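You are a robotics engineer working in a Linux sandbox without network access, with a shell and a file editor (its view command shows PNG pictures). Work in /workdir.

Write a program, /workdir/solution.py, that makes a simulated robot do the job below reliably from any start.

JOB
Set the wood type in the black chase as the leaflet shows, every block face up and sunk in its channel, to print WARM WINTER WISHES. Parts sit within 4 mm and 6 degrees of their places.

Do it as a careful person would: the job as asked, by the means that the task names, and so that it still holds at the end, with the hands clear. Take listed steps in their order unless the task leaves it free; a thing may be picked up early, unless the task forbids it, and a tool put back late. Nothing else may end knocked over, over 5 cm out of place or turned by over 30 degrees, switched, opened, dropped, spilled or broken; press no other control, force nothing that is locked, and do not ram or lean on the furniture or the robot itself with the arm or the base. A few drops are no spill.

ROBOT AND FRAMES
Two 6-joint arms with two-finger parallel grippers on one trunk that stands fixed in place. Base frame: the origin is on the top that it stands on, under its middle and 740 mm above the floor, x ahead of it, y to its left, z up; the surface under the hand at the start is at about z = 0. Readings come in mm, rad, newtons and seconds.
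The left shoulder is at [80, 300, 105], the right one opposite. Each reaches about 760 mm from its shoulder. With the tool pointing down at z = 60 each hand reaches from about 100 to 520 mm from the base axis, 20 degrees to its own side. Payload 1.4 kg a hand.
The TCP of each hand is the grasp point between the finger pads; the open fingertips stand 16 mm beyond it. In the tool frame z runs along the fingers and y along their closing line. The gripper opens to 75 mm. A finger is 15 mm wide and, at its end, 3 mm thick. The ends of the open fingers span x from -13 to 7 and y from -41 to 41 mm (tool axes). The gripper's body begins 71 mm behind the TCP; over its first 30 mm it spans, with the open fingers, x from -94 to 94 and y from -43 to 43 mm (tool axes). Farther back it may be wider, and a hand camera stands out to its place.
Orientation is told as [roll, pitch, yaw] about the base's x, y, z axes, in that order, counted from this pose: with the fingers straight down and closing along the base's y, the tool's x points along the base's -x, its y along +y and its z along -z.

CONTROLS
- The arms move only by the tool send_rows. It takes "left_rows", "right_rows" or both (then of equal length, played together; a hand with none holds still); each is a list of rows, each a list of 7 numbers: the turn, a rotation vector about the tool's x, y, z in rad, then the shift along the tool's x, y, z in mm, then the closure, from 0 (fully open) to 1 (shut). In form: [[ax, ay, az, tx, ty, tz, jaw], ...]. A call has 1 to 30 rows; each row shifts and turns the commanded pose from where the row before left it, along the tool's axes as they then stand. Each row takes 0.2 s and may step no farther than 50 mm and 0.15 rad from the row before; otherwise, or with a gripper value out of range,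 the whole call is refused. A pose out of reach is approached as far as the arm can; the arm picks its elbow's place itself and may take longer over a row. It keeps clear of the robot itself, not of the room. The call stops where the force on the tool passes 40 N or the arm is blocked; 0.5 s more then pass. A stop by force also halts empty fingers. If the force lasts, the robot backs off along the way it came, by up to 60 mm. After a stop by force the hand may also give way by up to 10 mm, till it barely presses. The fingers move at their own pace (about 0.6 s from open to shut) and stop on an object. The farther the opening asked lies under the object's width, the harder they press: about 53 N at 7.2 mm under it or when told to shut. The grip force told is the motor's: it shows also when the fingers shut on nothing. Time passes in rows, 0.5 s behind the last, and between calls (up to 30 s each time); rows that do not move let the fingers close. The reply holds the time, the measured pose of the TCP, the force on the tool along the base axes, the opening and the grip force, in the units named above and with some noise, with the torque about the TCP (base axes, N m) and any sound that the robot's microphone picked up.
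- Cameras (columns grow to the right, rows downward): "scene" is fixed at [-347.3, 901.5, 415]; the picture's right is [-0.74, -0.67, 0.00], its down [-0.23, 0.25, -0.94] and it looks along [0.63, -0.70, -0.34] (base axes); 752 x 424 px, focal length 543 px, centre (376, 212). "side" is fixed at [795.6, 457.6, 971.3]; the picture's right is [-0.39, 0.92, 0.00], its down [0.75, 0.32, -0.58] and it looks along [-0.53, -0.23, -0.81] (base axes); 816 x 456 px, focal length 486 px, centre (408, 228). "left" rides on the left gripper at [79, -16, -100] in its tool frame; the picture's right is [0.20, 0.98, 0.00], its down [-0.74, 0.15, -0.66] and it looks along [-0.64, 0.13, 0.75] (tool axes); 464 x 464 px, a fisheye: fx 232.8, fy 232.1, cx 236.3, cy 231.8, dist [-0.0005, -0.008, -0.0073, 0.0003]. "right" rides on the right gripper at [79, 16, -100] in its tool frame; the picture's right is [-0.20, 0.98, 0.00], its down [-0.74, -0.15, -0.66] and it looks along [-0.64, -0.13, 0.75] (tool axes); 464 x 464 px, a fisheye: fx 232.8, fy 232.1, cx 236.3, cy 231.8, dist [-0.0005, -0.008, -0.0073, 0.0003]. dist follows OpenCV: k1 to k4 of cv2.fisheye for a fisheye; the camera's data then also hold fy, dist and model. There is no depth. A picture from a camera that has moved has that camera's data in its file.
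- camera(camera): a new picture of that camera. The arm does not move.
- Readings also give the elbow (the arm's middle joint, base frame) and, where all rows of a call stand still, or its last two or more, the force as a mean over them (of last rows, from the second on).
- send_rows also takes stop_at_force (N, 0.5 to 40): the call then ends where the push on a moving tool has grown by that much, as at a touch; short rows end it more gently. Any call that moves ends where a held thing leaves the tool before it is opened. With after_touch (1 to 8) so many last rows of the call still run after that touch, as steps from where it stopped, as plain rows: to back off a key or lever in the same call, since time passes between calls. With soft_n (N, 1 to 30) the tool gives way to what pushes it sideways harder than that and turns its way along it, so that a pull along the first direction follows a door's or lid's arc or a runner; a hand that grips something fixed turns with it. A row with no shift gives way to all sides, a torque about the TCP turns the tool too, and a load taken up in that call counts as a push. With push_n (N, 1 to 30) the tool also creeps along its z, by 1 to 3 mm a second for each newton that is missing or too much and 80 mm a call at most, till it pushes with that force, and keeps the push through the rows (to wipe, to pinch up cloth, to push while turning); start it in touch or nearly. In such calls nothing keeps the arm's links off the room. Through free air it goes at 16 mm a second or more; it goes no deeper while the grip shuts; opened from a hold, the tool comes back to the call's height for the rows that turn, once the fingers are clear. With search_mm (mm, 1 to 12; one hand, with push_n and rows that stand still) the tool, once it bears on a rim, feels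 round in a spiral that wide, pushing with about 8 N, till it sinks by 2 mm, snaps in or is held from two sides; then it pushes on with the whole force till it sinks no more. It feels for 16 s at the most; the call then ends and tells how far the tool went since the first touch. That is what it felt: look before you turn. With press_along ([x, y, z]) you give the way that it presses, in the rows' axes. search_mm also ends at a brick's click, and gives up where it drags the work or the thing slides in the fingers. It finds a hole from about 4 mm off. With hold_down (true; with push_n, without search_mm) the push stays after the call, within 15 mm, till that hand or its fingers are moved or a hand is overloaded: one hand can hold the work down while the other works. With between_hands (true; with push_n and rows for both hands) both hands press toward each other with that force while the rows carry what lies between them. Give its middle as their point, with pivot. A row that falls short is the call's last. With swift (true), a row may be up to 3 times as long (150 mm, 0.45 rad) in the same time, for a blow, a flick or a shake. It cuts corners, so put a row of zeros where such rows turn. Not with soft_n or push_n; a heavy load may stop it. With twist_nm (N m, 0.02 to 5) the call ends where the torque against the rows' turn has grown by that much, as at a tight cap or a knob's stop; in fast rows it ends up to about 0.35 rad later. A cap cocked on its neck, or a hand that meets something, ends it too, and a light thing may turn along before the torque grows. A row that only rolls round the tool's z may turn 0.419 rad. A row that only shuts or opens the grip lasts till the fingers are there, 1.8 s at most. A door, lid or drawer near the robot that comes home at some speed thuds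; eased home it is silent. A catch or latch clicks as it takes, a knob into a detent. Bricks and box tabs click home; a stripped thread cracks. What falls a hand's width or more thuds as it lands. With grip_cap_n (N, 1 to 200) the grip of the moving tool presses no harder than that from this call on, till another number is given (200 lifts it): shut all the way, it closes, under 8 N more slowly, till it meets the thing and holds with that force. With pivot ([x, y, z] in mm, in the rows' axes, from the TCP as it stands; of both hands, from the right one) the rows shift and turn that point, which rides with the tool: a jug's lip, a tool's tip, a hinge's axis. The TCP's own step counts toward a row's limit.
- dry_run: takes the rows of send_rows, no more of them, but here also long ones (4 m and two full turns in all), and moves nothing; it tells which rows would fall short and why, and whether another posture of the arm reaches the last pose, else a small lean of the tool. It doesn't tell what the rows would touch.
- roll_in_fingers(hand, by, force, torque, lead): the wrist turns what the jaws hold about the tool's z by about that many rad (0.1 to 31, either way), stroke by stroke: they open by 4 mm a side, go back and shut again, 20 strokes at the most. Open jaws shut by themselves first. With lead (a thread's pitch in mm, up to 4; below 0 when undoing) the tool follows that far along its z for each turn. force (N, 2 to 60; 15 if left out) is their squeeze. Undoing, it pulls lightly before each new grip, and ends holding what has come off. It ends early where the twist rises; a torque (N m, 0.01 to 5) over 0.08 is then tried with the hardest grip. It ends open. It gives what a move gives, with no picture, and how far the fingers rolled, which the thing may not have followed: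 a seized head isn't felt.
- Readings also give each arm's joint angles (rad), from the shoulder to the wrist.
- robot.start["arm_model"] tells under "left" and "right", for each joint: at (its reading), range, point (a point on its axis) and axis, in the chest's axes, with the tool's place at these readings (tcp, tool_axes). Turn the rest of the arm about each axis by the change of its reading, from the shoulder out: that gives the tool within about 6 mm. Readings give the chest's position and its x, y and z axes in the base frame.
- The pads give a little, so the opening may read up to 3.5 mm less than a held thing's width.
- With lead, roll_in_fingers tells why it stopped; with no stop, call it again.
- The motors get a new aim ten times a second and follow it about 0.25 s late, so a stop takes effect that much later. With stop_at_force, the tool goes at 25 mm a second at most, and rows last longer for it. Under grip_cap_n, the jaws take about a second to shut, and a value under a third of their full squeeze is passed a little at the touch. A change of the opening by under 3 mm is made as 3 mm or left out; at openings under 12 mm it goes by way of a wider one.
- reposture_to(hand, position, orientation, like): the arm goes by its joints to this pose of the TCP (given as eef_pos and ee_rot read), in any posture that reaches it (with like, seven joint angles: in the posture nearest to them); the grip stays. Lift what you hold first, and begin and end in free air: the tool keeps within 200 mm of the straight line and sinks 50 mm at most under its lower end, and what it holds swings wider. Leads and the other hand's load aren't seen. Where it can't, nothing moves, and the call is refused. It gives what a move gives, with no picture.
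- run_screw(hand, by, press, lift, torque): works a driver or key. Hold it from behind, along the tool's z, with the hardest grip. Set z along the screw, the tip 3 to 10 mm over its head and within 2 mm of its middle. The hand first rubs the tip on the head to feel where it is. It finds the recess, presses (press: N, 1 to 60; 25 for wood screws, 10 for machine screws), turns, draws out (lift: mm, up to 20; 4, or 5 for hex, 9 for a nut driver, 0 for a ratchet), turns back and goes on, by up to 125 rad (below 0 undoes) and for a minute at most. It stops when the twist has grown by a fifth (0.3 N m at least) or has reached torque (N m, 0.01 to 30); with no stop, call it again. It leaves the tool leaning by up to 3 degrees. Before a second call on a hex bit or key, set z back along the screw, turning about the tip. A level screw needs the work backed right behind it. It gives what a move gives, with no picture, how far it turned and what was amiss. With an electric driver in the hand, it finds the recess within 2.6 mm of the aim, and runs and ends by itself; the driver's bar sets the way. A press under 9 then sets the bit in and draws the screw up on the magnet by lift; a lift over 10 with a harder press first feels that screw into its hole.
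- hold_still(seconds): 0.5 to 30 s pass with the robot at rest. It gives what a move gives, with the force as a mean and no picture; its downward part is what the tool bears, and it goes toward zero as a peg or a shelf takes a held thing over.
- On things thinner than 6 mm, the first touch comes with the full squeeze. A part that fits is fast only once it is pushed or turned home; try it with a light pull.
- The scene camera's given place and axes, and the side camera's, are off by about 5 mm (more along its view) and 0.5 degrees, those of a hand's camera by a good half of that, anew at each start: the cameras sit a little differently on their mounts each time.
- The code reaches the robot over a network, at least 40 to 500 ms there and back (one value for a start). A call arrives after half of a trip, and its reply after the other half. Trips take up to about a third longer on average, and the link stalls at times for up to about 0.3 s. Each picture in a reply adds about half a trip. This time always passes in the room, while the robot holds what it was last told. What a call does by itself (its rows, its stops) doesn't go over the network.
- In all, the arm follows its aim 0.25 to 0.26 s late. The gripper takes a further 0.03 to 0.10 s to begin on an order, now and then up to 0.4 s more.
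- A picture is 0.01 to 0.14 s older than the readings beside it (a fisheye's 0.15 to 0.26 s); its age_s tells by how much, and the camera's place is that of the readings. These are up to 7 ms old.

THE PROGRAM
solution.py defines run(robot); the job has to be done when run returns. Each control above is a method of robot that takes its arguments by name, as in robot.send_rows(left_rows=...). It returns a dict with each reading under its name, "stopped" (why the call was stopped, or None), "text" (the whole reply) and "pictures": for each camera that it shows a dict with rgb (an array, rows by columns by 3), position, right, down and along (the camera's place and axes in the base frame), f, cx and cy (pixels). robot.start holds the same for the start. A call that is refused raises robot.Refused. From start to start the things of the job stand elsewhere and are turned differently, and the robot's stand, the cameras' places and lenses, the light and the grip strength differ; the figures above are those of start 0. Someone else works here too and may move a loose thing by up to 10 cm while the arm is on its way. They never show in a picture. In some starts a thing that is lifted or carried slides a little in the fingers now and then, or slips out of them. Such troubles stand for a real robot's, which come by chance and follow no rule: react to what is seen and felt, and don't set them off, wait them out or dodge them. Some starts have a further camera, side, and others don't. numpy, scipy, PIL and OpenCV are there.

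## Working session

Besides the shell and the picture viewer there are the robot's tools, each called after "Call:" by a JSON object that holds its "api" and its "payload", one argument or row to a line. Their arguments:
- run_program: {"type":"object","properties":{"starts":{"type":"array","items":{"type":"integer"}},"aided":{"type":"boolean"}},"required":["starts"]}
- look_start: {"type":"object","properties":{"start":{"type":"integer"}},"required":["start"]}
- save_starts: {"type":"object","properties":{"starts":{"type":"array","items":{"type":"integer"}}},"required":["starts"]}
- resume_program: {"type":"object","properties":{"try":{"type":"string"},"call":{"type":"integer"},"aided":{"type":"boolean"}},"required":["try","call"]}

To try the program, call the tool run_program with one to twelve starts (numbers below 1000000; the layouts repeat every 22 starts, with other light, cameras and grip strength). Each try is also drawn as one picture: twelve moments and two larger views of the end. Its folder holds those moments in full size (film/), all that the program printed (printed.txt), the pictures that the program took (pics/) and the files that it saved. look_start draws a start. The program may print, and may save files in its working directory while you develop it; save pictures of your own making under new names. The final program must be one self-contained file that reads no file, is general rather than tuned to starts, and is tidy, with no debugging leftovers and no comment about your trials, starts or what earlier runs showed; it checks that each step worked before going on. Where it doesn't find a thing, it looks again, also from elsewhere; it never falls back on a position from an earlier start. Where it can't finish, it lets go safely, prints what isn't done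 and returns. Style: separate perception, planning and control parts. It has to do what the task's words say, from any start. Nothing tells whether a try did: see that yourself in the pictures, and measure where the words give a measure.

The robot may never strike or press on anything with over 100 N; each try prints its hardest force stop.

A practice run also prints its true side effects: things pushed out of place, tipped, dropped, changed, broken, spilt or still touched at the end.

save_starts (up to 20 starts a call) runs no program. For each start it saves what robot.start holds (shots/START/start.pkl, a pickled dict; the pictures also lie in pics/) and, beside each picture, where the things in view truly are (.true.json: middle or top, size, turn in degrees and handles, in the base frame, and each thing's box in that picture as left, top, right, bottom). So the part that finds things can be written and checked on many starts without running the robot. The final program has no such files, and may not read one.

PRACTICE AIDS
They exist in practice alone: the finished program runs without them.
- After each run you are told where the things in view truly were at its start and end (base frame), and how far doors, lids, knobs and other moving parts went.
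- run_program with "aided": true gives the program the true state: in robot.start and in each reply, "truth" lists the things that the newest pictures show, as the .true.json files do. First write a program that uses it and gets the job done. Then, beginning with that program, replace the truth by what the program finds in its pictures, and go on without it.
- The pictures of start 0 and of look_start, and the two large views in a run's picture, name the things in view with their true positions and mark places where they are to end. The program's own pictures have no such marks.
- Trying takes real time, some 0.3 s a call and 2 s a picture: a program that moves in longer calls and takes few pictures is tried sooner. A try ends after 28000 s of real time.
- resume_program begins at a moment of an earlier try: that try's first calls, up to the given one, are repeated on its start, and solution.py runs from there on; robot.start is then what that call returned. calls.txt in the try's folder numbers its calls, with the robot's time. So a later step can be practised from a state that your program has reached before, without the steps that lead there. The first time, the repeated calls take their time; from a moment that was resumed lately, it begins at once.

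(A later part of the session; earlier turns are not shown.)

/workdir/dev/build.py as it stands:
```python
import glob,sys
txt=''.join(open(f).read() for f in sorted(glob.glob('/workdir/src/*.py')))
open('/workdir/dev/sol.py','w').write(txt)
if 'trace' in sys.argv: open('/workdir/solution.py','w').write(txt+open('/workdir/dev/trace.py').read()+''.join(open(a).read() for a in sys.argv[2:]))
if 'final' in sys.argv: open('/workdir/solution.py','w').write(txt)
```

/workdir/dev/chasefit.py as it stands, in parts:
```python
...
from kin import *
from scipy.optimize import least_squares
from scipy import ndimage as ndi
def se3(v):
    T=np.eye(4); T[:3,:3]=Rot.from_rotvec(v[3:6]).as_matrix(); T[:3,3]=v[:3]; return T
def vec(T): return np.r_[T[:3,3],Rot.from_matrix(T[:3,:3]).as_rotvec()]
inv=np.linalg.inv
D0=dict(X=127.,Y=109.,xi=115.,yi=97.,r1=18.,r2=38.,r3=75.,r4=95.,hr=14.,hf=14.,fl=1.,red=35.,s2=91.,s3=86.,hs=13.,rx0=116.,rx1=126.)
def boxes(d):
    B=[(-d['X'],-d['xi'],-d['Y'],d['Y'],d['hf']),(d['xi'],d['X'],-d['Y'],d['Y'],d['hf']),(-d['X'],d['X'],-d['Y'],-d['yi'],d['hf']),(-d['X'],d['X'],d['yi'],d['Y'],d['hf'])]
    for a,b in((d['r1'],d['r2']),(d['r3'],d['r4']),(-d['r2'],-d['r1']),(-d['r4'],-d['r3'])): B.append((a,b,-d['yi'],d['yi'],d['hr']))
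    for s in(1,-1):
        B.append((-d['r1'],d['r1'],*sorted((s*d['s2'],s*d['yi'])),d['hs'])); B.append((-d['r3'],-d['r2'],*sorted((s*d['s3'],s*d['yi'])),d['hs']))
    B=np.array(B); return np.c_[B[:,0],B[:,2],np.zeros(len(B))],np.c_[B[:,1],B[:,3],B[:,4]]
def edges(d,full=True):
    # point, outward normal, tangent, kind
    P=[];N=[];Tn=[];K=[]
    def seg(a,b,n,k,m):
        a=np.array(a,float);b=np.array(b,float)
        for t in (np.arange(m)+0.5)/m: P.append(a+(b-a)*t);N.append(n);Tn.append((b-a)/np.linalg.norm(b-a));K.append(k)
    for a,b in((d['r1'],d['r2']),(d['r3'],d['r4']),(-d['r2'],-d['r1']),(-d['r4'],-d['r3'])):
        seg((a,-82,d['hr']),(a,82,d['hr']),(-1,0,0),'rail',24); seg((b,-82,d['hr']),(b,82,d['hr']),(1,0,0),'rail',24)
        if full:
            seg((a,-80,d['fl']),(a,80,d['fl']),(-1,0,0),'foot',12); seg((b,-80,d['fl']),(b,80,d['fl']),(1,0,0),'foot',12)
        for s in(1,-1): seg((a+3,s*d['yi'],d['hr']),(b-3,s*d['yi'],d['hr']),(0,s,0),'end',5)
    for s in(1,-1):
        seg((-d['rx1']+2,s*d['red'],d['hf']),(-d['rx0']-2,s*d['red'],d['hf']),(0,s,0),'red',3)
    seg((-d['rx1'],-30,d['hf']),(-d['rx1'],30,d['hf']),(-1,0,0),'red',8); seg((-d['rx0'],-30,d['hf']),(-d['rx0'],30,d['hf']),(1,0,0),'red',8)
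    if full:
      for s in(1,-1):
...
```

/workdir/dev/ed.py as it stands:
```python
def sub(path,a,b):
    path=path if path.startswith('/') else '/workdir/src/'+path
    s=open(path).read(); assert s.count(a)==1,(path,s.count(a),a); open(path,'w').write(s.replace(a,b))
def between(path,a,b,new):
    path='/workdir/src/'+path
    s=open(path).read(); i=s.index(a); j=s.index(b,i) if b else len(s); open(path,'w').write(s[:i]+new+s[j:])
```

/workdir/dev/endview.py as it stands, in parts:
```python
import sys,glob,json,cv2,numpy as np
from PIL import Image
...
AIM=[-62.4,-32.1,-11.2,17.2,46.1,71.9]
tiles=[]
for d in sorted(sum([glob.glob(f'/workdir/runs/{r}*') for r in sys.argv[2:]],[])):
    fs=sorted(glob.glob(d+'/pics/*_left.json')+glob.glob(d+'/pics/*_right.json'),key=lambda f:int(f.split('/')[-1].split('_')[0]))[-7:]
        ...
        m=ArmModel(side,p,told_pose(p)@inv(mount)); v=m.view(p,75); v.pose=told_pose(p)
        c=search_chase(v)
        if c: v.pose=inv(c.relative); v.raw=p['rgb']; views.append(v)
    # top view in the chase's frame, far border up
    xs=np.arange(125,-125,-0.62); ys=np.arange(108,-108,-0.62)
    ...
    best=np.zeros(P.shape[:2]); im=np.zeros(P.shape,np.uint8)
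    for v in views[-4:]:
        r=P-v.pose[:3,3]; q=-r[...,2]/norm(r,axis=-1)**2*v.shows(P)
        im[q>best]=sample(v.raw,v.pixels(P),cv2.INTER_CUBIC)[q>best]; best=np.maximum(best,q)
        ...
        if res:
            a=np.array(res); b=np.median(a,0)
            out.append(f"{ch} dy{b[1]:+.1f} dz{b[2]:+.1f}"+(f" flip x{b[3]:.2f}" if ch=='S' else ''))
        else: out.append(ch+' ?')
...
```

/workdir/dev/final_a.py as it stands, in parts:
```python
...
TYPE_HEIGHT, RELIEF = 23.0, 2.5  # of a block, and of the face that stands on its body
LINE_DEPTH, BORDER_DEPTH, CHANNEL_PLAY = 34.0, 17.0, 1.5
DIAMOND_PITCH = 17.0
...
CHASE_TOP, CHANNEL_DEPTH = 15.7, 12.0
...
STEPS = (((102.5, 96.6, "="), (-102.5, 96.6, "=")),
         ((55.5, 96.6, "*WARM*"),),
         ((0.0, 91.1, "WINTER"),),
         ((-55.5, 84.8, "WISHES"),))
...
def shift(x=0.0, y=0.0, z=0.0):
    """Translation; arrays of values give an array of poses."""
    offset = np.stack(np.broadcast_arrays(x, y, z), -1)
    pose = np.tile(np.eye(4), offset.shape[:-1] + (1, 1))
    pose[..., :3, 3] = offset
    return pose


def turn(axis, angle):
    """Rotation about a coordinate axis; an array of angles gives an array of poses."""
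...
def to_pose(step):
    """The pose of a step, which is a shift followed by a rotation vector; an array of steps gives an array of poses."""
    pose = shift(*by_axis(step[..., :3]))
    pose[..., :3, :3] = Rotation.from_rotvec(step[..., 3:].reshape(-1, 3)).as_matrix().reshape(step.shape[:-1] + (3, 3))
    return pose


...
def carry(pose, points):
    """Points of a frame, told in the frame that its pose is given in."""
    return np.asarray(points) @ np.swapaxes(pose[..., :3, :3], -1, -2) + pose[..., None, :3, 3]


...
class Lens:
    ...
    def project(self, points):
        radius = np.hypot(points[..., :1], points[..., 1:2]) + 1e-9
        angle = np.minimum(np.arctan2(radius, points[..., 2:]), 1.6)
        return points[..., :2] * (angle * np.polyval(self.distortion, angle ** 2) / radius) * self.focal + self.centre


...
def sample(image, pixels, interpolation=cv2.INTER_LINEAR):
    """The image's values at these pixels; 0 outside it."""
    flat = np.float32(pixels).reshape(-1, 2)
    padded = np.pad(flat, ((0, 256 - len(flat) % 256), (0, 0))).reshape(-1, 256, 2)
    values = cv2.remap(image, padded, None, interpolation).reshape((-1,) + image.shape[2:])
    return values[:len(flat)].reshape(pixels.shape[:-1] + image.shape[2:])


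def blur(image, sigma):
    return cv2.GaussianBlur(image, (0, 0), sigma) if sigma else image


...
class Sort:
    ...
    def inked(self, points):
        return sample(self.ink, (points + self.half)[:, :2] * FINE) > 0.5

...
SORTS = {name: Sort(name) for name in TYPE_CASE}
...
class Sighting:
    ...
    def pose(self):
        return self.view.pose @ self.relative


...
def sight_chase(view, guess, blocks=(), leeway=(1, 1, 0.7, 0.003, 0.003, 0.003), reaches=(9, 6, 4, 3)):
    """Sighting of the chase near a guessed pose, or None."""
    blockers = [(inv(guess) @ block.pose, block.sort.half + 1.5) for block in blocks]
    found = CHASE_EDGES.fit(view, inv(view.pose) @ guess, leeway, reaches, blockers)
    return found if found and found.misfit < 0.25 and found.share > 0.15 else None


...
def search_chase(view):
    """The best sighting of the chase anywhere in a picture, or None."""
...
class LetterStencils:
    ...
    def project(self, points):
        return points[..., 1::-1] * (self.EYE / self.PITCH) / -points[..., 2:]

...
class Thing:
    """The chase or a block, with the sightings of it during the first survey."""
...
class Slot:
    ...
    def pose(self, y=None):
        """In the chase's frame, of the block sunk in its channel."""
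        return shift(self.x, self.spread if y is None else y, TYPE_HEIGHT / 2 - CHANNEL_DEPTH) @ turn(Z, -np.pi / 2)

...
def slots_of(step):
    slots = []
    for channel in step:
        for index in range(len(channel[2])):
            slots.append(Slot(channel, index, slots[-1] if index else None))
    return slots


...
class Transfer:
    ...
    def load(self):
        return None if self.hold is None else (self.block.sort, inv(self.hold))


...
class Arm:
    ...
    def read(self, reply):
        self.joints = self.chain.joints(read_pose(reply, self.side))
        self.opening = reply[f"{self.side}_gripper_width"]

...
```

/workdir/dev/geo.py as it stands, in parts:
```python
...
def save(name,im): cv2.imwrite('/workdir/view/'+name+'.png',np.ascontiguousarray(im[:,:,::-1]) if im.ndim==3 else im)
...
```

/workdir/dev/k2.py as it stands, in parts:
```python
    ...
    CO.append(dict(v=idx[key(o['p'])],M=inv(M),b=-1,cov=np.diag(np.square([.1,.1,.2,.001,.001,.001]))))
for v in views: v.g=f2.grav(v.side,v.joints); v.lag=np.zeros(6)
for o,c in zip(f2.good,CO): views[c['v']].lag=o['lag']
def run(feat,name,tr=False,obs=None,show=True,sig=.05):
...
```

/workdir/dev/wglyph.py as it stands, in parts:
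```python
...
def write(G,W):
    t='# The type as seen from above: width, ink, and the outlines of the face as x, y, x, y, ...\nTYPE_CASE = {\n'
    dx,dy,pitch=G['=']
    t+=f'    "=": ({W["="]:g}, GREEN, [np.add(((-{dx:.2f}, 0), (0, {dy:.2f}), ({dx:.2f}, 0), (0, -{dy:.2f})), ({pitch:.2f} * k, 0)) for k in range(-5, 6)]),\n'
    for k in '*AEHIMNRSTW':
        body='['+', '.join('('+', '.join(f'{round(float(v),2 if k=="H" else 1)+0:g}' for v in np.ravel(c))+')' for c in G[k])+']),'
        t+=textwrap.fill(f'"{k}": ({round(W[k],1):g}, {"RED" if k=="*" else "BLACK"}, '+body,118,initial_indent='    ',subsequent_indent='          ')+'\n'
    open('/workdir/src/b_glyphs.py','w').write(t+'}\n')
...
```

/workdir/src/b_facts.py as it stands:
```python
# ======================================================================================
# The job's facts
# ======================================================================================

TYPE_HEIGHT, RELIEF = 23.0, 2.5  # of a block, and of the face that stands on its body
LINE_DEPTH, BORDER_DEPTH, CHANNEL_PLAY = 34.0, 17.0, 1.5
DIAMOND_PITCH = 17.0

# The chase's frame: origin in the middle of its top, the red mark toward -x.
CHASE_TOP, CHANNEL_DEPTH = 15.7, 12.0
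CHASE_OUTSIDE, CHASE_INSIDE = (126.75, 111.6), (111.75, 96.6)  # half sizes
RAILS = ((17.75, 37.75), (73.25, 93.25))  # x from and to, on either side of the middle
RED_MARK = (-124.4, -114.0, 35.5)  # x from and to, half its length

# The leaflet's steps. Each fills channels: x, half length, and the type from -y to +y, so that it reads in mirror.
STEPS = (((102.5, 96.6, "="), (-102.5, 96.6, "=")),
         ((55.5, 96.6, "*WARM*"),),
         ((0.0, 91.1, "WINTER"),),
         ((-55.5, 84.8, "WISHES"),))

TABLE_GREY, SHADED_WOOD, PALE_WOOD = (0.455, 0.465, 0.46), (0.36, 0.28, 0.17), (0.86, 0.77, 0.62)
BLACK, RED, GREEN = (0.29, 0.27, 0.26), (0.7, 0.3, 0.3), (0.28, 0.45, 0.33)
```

```bash
cd /workdir/dev; python3 - <<'EOF'
import pickle
for f in ('chase_xy.pkl','layouts.pkl'):
    d=pickle.load(open(f,'rb')); print(f,type(d),len(d)); print(str(d)[:700])
EOF
sed -n 60,100p ../src/e_edges.py
```

```text
chase_xy.pkl <class 'dict'> 20
{0: (np.int64(342), np.int64(220)), 1: (np.int64(336), np.int64(108)), 2: (np.int64(338), np.int64(-82)), 3: (np.int64(342), np.int64(-186)), 4: (np.int64(342), np.int64(12)), 5: (np.int64(346), np.int64(110)), 6: (np.int64(338), np.int64(220)), 7: (np.int64(330), np.int64(220)), 8: (np.int64(334), np.int64(-192)), 9: (np.int64(340), np.int64(-180)), 10: (np.int64(326), np.int64(30)), 11: (np.int64(338), np.int64(-82)), 12: (np.int64(328), np.int64(14)), 13: (np.int64(344), np.int64(-48)), 14: (np.int64(338), np.int64(208)), 15: (np.int64(332), np.int64(168)), 16: (np.int64(342), np.int64(122)), 17: (np.int64(340), np.int64(12)), 18: (np.int64(330), np.int64(124)), 19: (np.int64(342), np.int
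layouts.pkl <class 'dict'> 16
{7: {'run': '034_start95', 'chase': array([[ 9.99450216e-01,  3.31551784e-02,  0.00000000e+00,
         3.41100000e+02],
       [-3.31551784e-02,  9.99450216e-01,  0.00000000e+00,
         2.10700000e+02],
       [ 0.00000000e+00,  0.00000000e+00,  1.00000000e+00,
         1.57000000e+01],
       [ 0.00000000e+00,  0.00000000e+00,  0.00000000e+00,
         1.00000000e+00]]), 'leaflet': array([[ 9.99876632e-01,  1.57073173e-02,  0.00000000e+00,
         5.25042860e+02],
       [-1.57073173e-02,  9.99876632e-01,  0.00000000e+00,
         2.21007008e+02],
       [ 0.00000000e+00,  0.00000000e+00,  1.00000000e+00,
         0.00000000e+00],
       [ 0.00000000e+00,  0.00000000e+00,  0.00000000e+0
                jacobian = np.einsum("pk,pkj->pj", across, pixel_flow(view.lens, relative, self.points[found]))
                weighted = jacobian.T / ((reach / 6) ** 2 + error ** 2)
                information = weighted @ jacobian
                pull = weighted @ error + prior @ to_step(inv(guess) @ relative)
                relative = relative @ to_pose(-np.linalg.solve(information + prior, pull))
        return Sighting(view, relative, inv(information + prior / 100), 1 - (np.abs(error) < 0.8).sum() / sought,
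                        share=sought / len(self.points))


def chase_edges():
    segments = []
    (length, breadth), end = CHASE_OUTSIDE, CHASE_INSIDE[Y]
    near, far, half = RED_MARK
    for sign in (1, -1):
        for low, high in RAILS:
            segments += [((x, 10 - end, 0), (x, end - 10, 0), (out, 0, 0), DARKER, LESS_WARM)
                         for x, out in ((sign * low, -sign), (sign * high, sign))]
            segments += [((x, y, 0), (x + sign * 7, y, 0), (0, np.sign(y), 0), LESS_WARM, LESS_WARM)
                         for x in (sign * (low + 3), sign * (high - 10)) for y in (end, -end)]
        segments += [((near + 2, sign * half, 0), (far - 2, sign * half, 0), (0, sign, 0), LESS_RED, LESS_RED),
                     ((10 - length, sign * breadth, 0), (length - 10, sign * breadth, 0), (0, sign, 0), UNSEEN, BRIGHTER)]
    segments += [((x, 5 - half, 0), (x, half - 5, 0), (out, 0, 0), LESS_RED, LESS_RED) for x, out in ((near, -1), (far, 1))]
    return Edges(segments, 6)


def finger_points(points, opening):
    """A finger's points in the tool's frame, for either finger."""
    return [np.add(points, (0, opening / 2, 0)) * (1, sign, 1) for sign in (1, -1)]


def finger_edges():
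    segments = []
    for line, outward in ((FINGER_BACK, 1), (FINGER_HEEL, -1)):
        for points, sign in zip(finger_points(line, FULL_OPENING), (1, -1)):
            segments += [(a, b, (0, sign * outward, 0), BRIGHTER, BRIGHTER) for a, b in zip(points, points[1:])]
    return Edges(segments, 2.5)


CHASE_EDGES, FINGER_EDGES = chase_edges(), finger_edges()
```

```bash
cd /workdir/dev; python3 - <<'EOF'
s=open('endview.py').read()
s=s.replace("        c=search_chase(v)\n","""        cy=CY[int(d.split('start')[1])%22]; cs=[]
        for dx,dy in product((-12,0,12),(-12,0,12)):
            g=shift(335+dx,cy+dy,CHASE_TOP); blocks=[Thing(g@s.pose(),s.sort) for st in STEPS for s in slots_of(st)]
            cs.append(sight_chase(v,g,blocks,leeway=(15,)*3+(0.07,)*3,reaches=(12,9,6,4,3)))
        c=min(filter(None,cs),key=lambda c:c.misfit,default=None)
""").replace("tiles=[]","tiles=[]\nCY=[220,120,-80,-180,20,120,220,220,-180,-180,20,-80,20,-30,220,170,120,20,120,-30,20,-80]")
open('endview.py','w').write(s)
EOF
time python3 endview.py end042 042_
```

```text
20 W ? | I ? | S ? | H ? | E ? | S ?
21 W ? | I ? | S ? | H dy-5.4 dz-9.7 | E dy-5.4 dz-9.3 | S dy-3.6 dz-10.3 flip x1.33
51 W ? | I ? | S ? | H ? | E ? | S dy+6.5 dz-8.2 flip x1.17
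56 W ? | I ? | S ? | H ? | E ? | S ?
58 W ? | I ? | S ? | H dy-2.2 dz-5.5 | E dy-4.8 dz-7.9 | S dy-3.5 dz-10.2 flip x1.22
63 W ? | I ? | S ? | H ? | E ? | S ?
66 W ? | I ? | S ? | H ? | E ? | S ?
67 W dy+1.1 dz+1.1 | I dy-0.2 dz-0.1 | S dy-0.5 dz+0.4 flip x1.41 | H dy-1.3 dz-0.1 | E dy-2.0 dz-1.1 | S dy+1.0 dz-1.7 flip x1.47
real	0m20.259s
user	0m20.358s
sys	0m0.136s
```

```bash
cd /workdir/dev; python3 - <<'EOF'
s=open('endview.py').read()
i=s.index("        cy=CY["); j=s.index("    # top view")
s=s[:i]+"""        v.pose=inv(shift(335,CY[int(d.split('start')[1])%22],CHASE_TOP))@v.pose; v.raw=p['rgb']
        if register(v): views.append(v)
"""+s[j:]
s=s.replace("tiles=[]\n","""from scipy.optimize import least_squares
KNOWN=[(SORTS[c],shift(x,y,-0.5)@turn(Z,-np.pi/2)) for x,l,ys in ((55.5,'*WARM*',(-85,-52,-15,18,53,85)),(0,'WINTER',(-69,-39,-14,20.3,48,76)),(102.5,'=',(0,)),(-102.5,'=',(0,))) for c,y in zip(l,ys)]
pts=[];ink=[]
for so,po in KNOWN:
    g=np.stack(np.meshgrid(np.arange(-so.half[0]+1,so.half[0],1.5),np.arange(-so.half[1]+.7,so.half[1],1.5),11.5),-1).reshape(-1,3)
    pts.append(carry(po,g)); ink.append(so.inked(g))
pts=np.vstack(pts); ink=np.concatenate(ink)*1.0
def register(v):
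    grey=v.image[...,1]; base=v.pose.copy()
    def score(pose,im,st=1):
        px=v.lens.project((pts[::st]-pose[:3,3])@pose[:3,:3]); ok=sample(v.clear,px)>.99
        if ok.mean()<.25: return 0
        return -np.corrcoef(sample(im,px)[ok],ink[::st][ok])[0,1]*ok.mean()**.15
    hp=lambda s: blur(grey,s)/(blur(grey,12)+.02)
    im=hp(2.0); c=[]
    for dx,dy,dz,a in product(range(-21,22,3),range(-21,22,3),(-10,0,10),(-.07,-.035,0,.035,.07)):
        c.append((score(turn(Z,a)@shift(dx,dy,dz)@base,im,5),dx,dy,dz,a))
    from scipy.optimize import minimize
    res=[]
    for _,dx,dy,dz,a in sorted(c)[::-1][:4]:
        pose=turn(Z,a)@shift(dx,dy,dz)@base
        for s in (1.5,0.6):
            im=hp(s); f=lambda x: -score(to_pose(x*(1,1,1,.01,.01,.01))@pose,im,2)
            r=minimize(f,np.zeros(6),method='Nelder-Mead',options=dict(initial_simplex=np.vstack([np.zeros(6),np.eye(6)*2]),xatol=.03,fatol=1e-4,maxfev=900)); pose=to_pose(r.x*(1,1,1,.01,.01,.01))@pose
        res.append((-r.fun,pose))
    q,v.pose=max(res,key=lambda r:r[0]); return q>0.6
tiles=[]
""",1).replace("[-7:]","[-5:]")
open('endview.py','w').write(s)
EOF
time python3 endview.py end042 042_
```

```text
20 W dy-0.2 dz+2.0 | I dy-1.8 dz+0.7 | S dy-1.8 dz+1.8 flip x1.27 | H dy-2.8 dz+1.1 | E dy-2.7 dz+2.7 | S dy-1.0 dz+1.3 flip x1.26
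21 W ? | I ? | S dy-2.2 dz+0.9 flip x1.00 | H dy-2.7 dz+0.7 | E dy-1.8 dz+2.7 | S dy-0.6 dz+1.6 flip x1.30
51 W ? | I dy-1.8 dz-1.2 | S dy-1.2 dz+2.1 flip x1.13 | H dy-2.1 dz+1.0 | E dy-2.7 dz+1.1 | S ?
56 W dy-0.3 dz+2.1 | I dy-1.5 dz+0.9 | S dy-1.5 dz+2.0 flip x1.36 | H dy-2.0 dz+1.4 | E dy-2.5 dz+1.8 | S dy-1.9 dz+0.0 flip x1.74
58 W dy-0.1 dz+1.6 | I dy-1.3 dz+1.0 | S dy-1.6 dz+1.8 flip x1.23 | H dy-2.5 dz+1.1 | E dy-3.0 dz+2.6 | S dy-1.1 dz+1.1 flip x1.21
63 W dy+0.7 dz+3.8 | I dy-1.7 dz+1.4 | S dy-0.2 dz+4.7 flip x0.90 | H dy-2.7 dz+2.3 | E dy-1.7 dz+3.5 | S dy+0.2 dz+2.0 flip x1.13
66 W dy-0.0 dz+2.0 | I dy-0.9 dz+1.7 | S dy-1.3 dz+2.8 flip x1.19 | H dy-2.3 dz+2.0 | E dy-2.9 dz+2.7 | S dy-0.9 dz+0.7 flip x1.22
67 W dy-0.1 dz+2.4 | I dy-1.3 dz+1.4 | S dy-1.5 dz+2.3 flip x1.36 | H dy-2.3 dz+1.7 | E dy-3.1 dz+0.3 | S dy-0.1 dz-0.3 flip x1.44
real	1m2.029s
user	1m2.088s
sys	0m0.128s
```

View /workdir/view/end042.png

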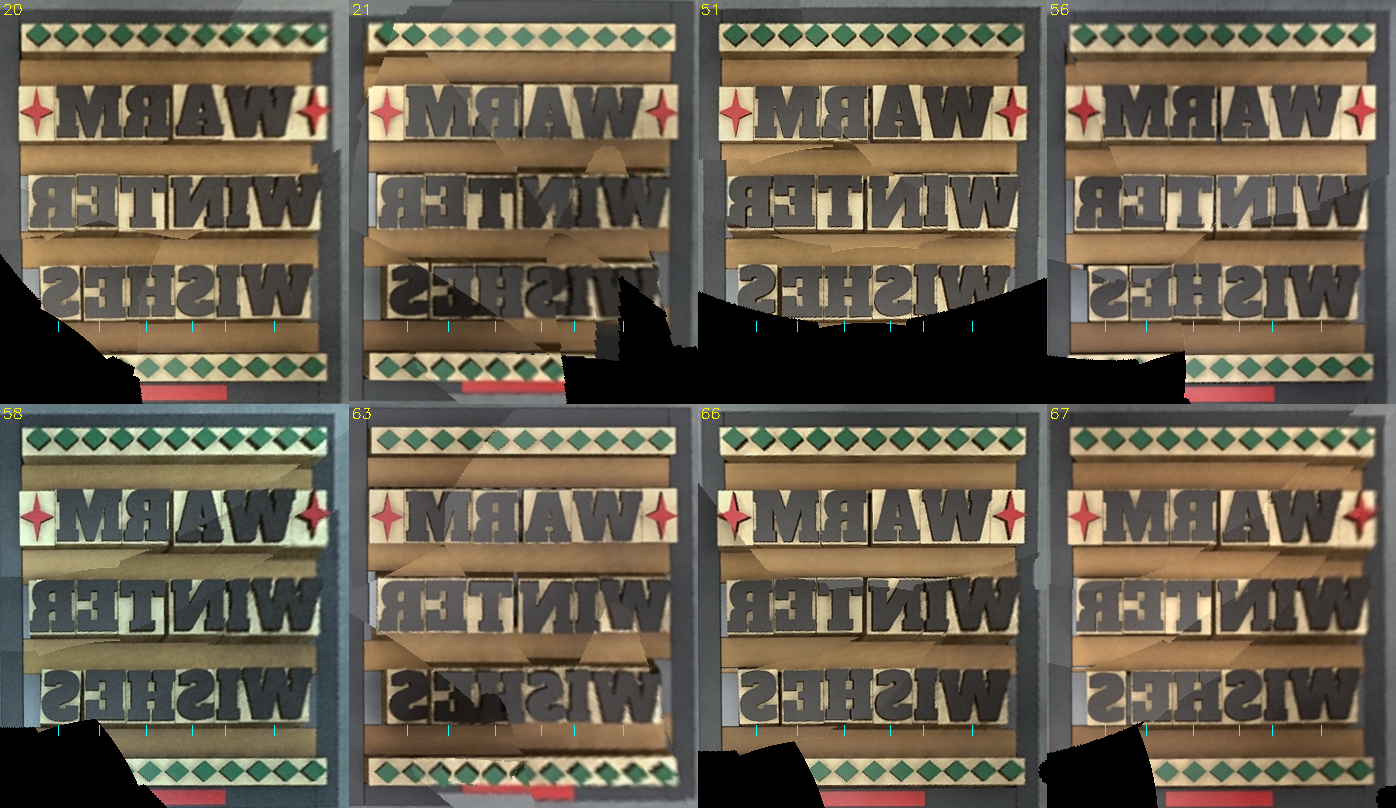

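```bash
cd /workdir/dev; python3 - <<'EOF'
s=open('endview.py').read()
s=s.replace("[-5:]","[-int(os.environ.get('N',14)):]").replace("import sys,","import os,sys,")
s=s.replace("""        for v in views[-4:]:
            g=""","""        for v in views:
            g=""").replace("a=np.array(res); b=np.median(a,0)","a=np.array(sorted(res)[:3]); b=np.median(a,0)").replace("""f" flip x{b[3]:.2f}" if""","""f" flip {np.round(a[:,3],2)}" if""")
open('endview.py','w').write(s)
EOF
time N=18 python3 endview.py end042b 042_start21 042_start63 042_start51
```

```text
21 W dy+0.1 dz+2.2 | I dy+0.2 dz+0.1 | S dy-1.4 dz+0.9 flip [1.14 1.09 1.  ] | H dy-1.6 dz+1.5 | E dy-1.6 dz+1.0 | S dy-0.6 dz+1.6 flip [1.37 1.24]
51 W dy-1.3 dz+3.2 | I dy-1.8 dz-0.1 | S dy-1.2 dz+2.1 flip [1.26 1.2  1.13] | H dy-1.7 dz+1.8 | E dy-1.9 dz+1.9 | S dy+0.9 dz+1.5 flip [1.13]
63 W dy-0.5 dz+2.3 | I dy-1.7 dz+1.2 | S dy-1.6 dz+1.7 flip [1.35 1.23 1.13] | H dy-1.9 dz+1.9 | E dy-1.7 dz+1.7 | S dy+0.1 dz+1.8 flip [1.3  0.96 1.03]
real	1m20.486s
user	1m20.507s
sys	0m0.128s
```

```bash
cd /workdir; head -c 900 runs/042_start58/calls.txt; echo; echo ...; sed -n 480,483p runs/042_start58/calls.txt | cut -c1-300; wc runs/042_start58/calls.txt; cat runs/042_start58/printed.txt
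cd dev; cat > z17.py <<'EOF'
from ed import *
sub('b_facts.py','LINE_DEPTH, BORDER_DEPTH, CHANNEL_PLAY = 34.0, 17.0, 1.5','LINE_DEPTH, BORDER_DEPTH = 34.0, 17.0')
EOF
python3 z17.py; python3 build.py final; diff final_a.py ../solution.py; grep -l CHANNEL_PLAY *.py
```

```text
1 0.9 s reposture_to
2 1.9 s reposture_to
3 2.2 s dry_run
4 4.8 s send_rows
5 5.0 s camera
6 5.7 s dry_run
7 8.1 s send_rows
8 8.3 s camera
9 8.9 s dry_run
10 11.7 s send_rows
11 12.0 s camera
12 12.6 s dry_run
13 16.8 s send_rows
14 17.1 s camera
15 17.7 s dry_run
16 20.5 s send_rows
17 20.8 s camera
18 21.4 s dry_run
19 24.0 s send_rows
20 24.3 s camera
21 25.0 s dry_run
22 28.0 s send_rows
23 28.8 s dry_run
24 31.0 s send_rows
25 31.3 s camera
26 31.9 s dry_run
27 36.1 s send_rows
28 36.4 s camera
29 37.0 s dry_run
30 43.4 s send_rows
31 43.7 s camera
32 44.3 s dry_run
33 47.7 s send_rows
34 48.0 s camera
35 52.1 s dry_run
36 56.0 s send_rows
37 56.3 s camera
38 58.0 s dry_run
39 63.6 s send_rows
40 63.9 s camera
41 65.3 s dry_run
42 68.5 s send_rows
43 68.8 s camera
44 69.8 s dry_run
45 75.4 s send_rows
46 75.7 s camera
47 76.8 s dry_run
48 80.7 s send_rows
49 81.0 s camera
50 81.7 s
...
480 756.5 s dry_run
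481 763.3 s send_rows
482 764.5 s send_rows
483 764.8 s camera
  840  3360 17731 runs/042_start58/calls.txt
R of WINTER: the block is not in the fingers; trying again
The form is set.
26c26
< LINE_DEPTH, BORDER_DEPTH, CHANNEL_PLAY = 34.0, 17.0, 1.5
---
> LINE_DEPTH, BORDER_DEPTH = 34.0, 17.0
final_a.py
last_solution.py
z17.py
```

```bash
cd /workdir/runs/042_start58; grep reposture calls.txt | tr '\n' ';'; echo; awk '$1>=545 && $1<=625 {printf "%s:%s:%s ", $1,$2,substr($4,1,1)}' calls.txt; echo; ls pics | grep png | awk -F_ '$1>=560 && $1<=680' | tr '\n' ' '
```

```text
1 0.9 s reposture_to;2 1.9 s reposture_to;532 838.3 s reposture_to;
545:854.5:s 546:854.8:d 547:856.6:s 548:856.9:d 549:861.5:s 550:861.7:c 551:862.9:d 552:864.8:s 553:866.2:s 554:867.6:s 555:869.4:s 556:870.7:s 557:871.1:d 558:875.4:s 559:875.7:c 560:877.5:s 561:877.8:d 562:879.4:s 563:879.6:d 564:881.2:s 565:882.6:s 566:882.9:d 567:884.9:s 568:885.1:d 569:890.3:s 570:890.6:c 571:891.1:d 572:892.7:s 573:894.3:s 574:898.9:s 575:900.1:s 576:901.4:s 577:903.2:s 578:904.6:s 579:904.9:c 580:905.4:d 581:907.6:s 582:907.9:c 583:909.5:s 584:909.8:d 585:911.1:s 586:912.9:s 587:914.8:s 588:916.8:s 589:918.2:s 590:920.0:s 591:921.4:s 592:921.7:d 593:924.9:s 594:925.1:c 595:927.1:s 596:927.4:d 597:928.9:s 598:929.2:d 599:930.8:s 600:932.1:s 601:932.4:d 602:934.4:s 603:934.7:d 604:938.1:s 605:938.4:c 606:939.1:d 607:940.7:s 608:942.3:s 609:946.0:s 610:948.0:s 611:949.4:s 612:951.2:s 613:952.6:s 614:952.8:c 615:954.0:d 616:958.4:s 617:958.6:c 618:959.5:d 619:965.0:s 620:966.6:s 621:966.9:d 622:968.5:s 623:969.4:s 624:970.6:s 625:970.9:d 
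570_left.png 573_left.png 587_left.png 590_left.png 602_left.png 611_left.png 622_left.png 632_left.png 635_left.png 647_left.png 658_left.png 668_left.png 671_left.png 
```

```bash
cd /workdir/runs/042_start58; awk '$1>=505 && $1<=552 {printf "%s:%s:%s ", $1,$2,substr($4,1,1)}' calls.txt; echo; python3 - <<'EOF'
import glob
from PIL import Image, ImageDraw
cams=[int(l.split()[0]) for l in open('calls.txt') if 'camera' in l]
fs=sorted(glob.glob('pics/*.png'),key=lambda f:int(f.split('/')[1].split('_')[0]))
fs=[f for f in fs if not f.startswith('pics/000')]
print(len(cams),len(fs))
sel=[(c,f) for c,f in zip(cams,fs) if 505<=c<=552]; print(sel)
k=[i for i,(c,f) in enumerate(sel) if c>532][0]; sel=sel[max(k-1,0):k+2]
im=Image.new('RGB',(464*len(sel),464))
for i,(c,f) in enumerate(sel):
    t=Image.open(f).convert('RGB'); ImageDraw.Draw(t).text((4,4),f'{c} {f}',fill=(255,255,0)); im.paste(t,(464*i,0))
im.save('/workdir/view/a.png')
EOF
```

```text
505:796.0:s 506:796.3:d 507:801.3:s 508:801.5:c 509:802.5:d 510:804.1:s 511:805.1:s 512:806.3:s 513:807.9:s 514:811.7:s 515:813.7:s 516:815.0:s 517:816.8:s 518:818.2:s 519:818.5:c 520:819.9:d 521:824.9:s 522:825.1:c 523:826.8:s 524:827.1:d 525:828.7:s 526:829.0:d 527:831.0:s 528:832.0:s 529:833.2:s 530:834.8:s 531:837.3:s 532:838.3:r 533:839.9:s 534:840.7:d 535:842.8:s 536:843.1:c 537:844.2:d 538:846.6:s 539:846.9:c 540:848.7:s 541:849.0:d 542:850.4:s 543:850.7:d 544:852.5:s 545:854.5:s 546:854.8:d 547:856.6:s 548:856.9:d 549:861.5:s 550:861.7:c 551:862.9:d 552:864.8:s 
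110 110
[(508, 'pics/558_left.png'), (519, 'pics/570_left.png'), (522, 'pics/573_left.png'), (536, 'pics/587_left.png'), (539, 'pics/590_left.png'), (550, 'pics/602_left.png')]
```

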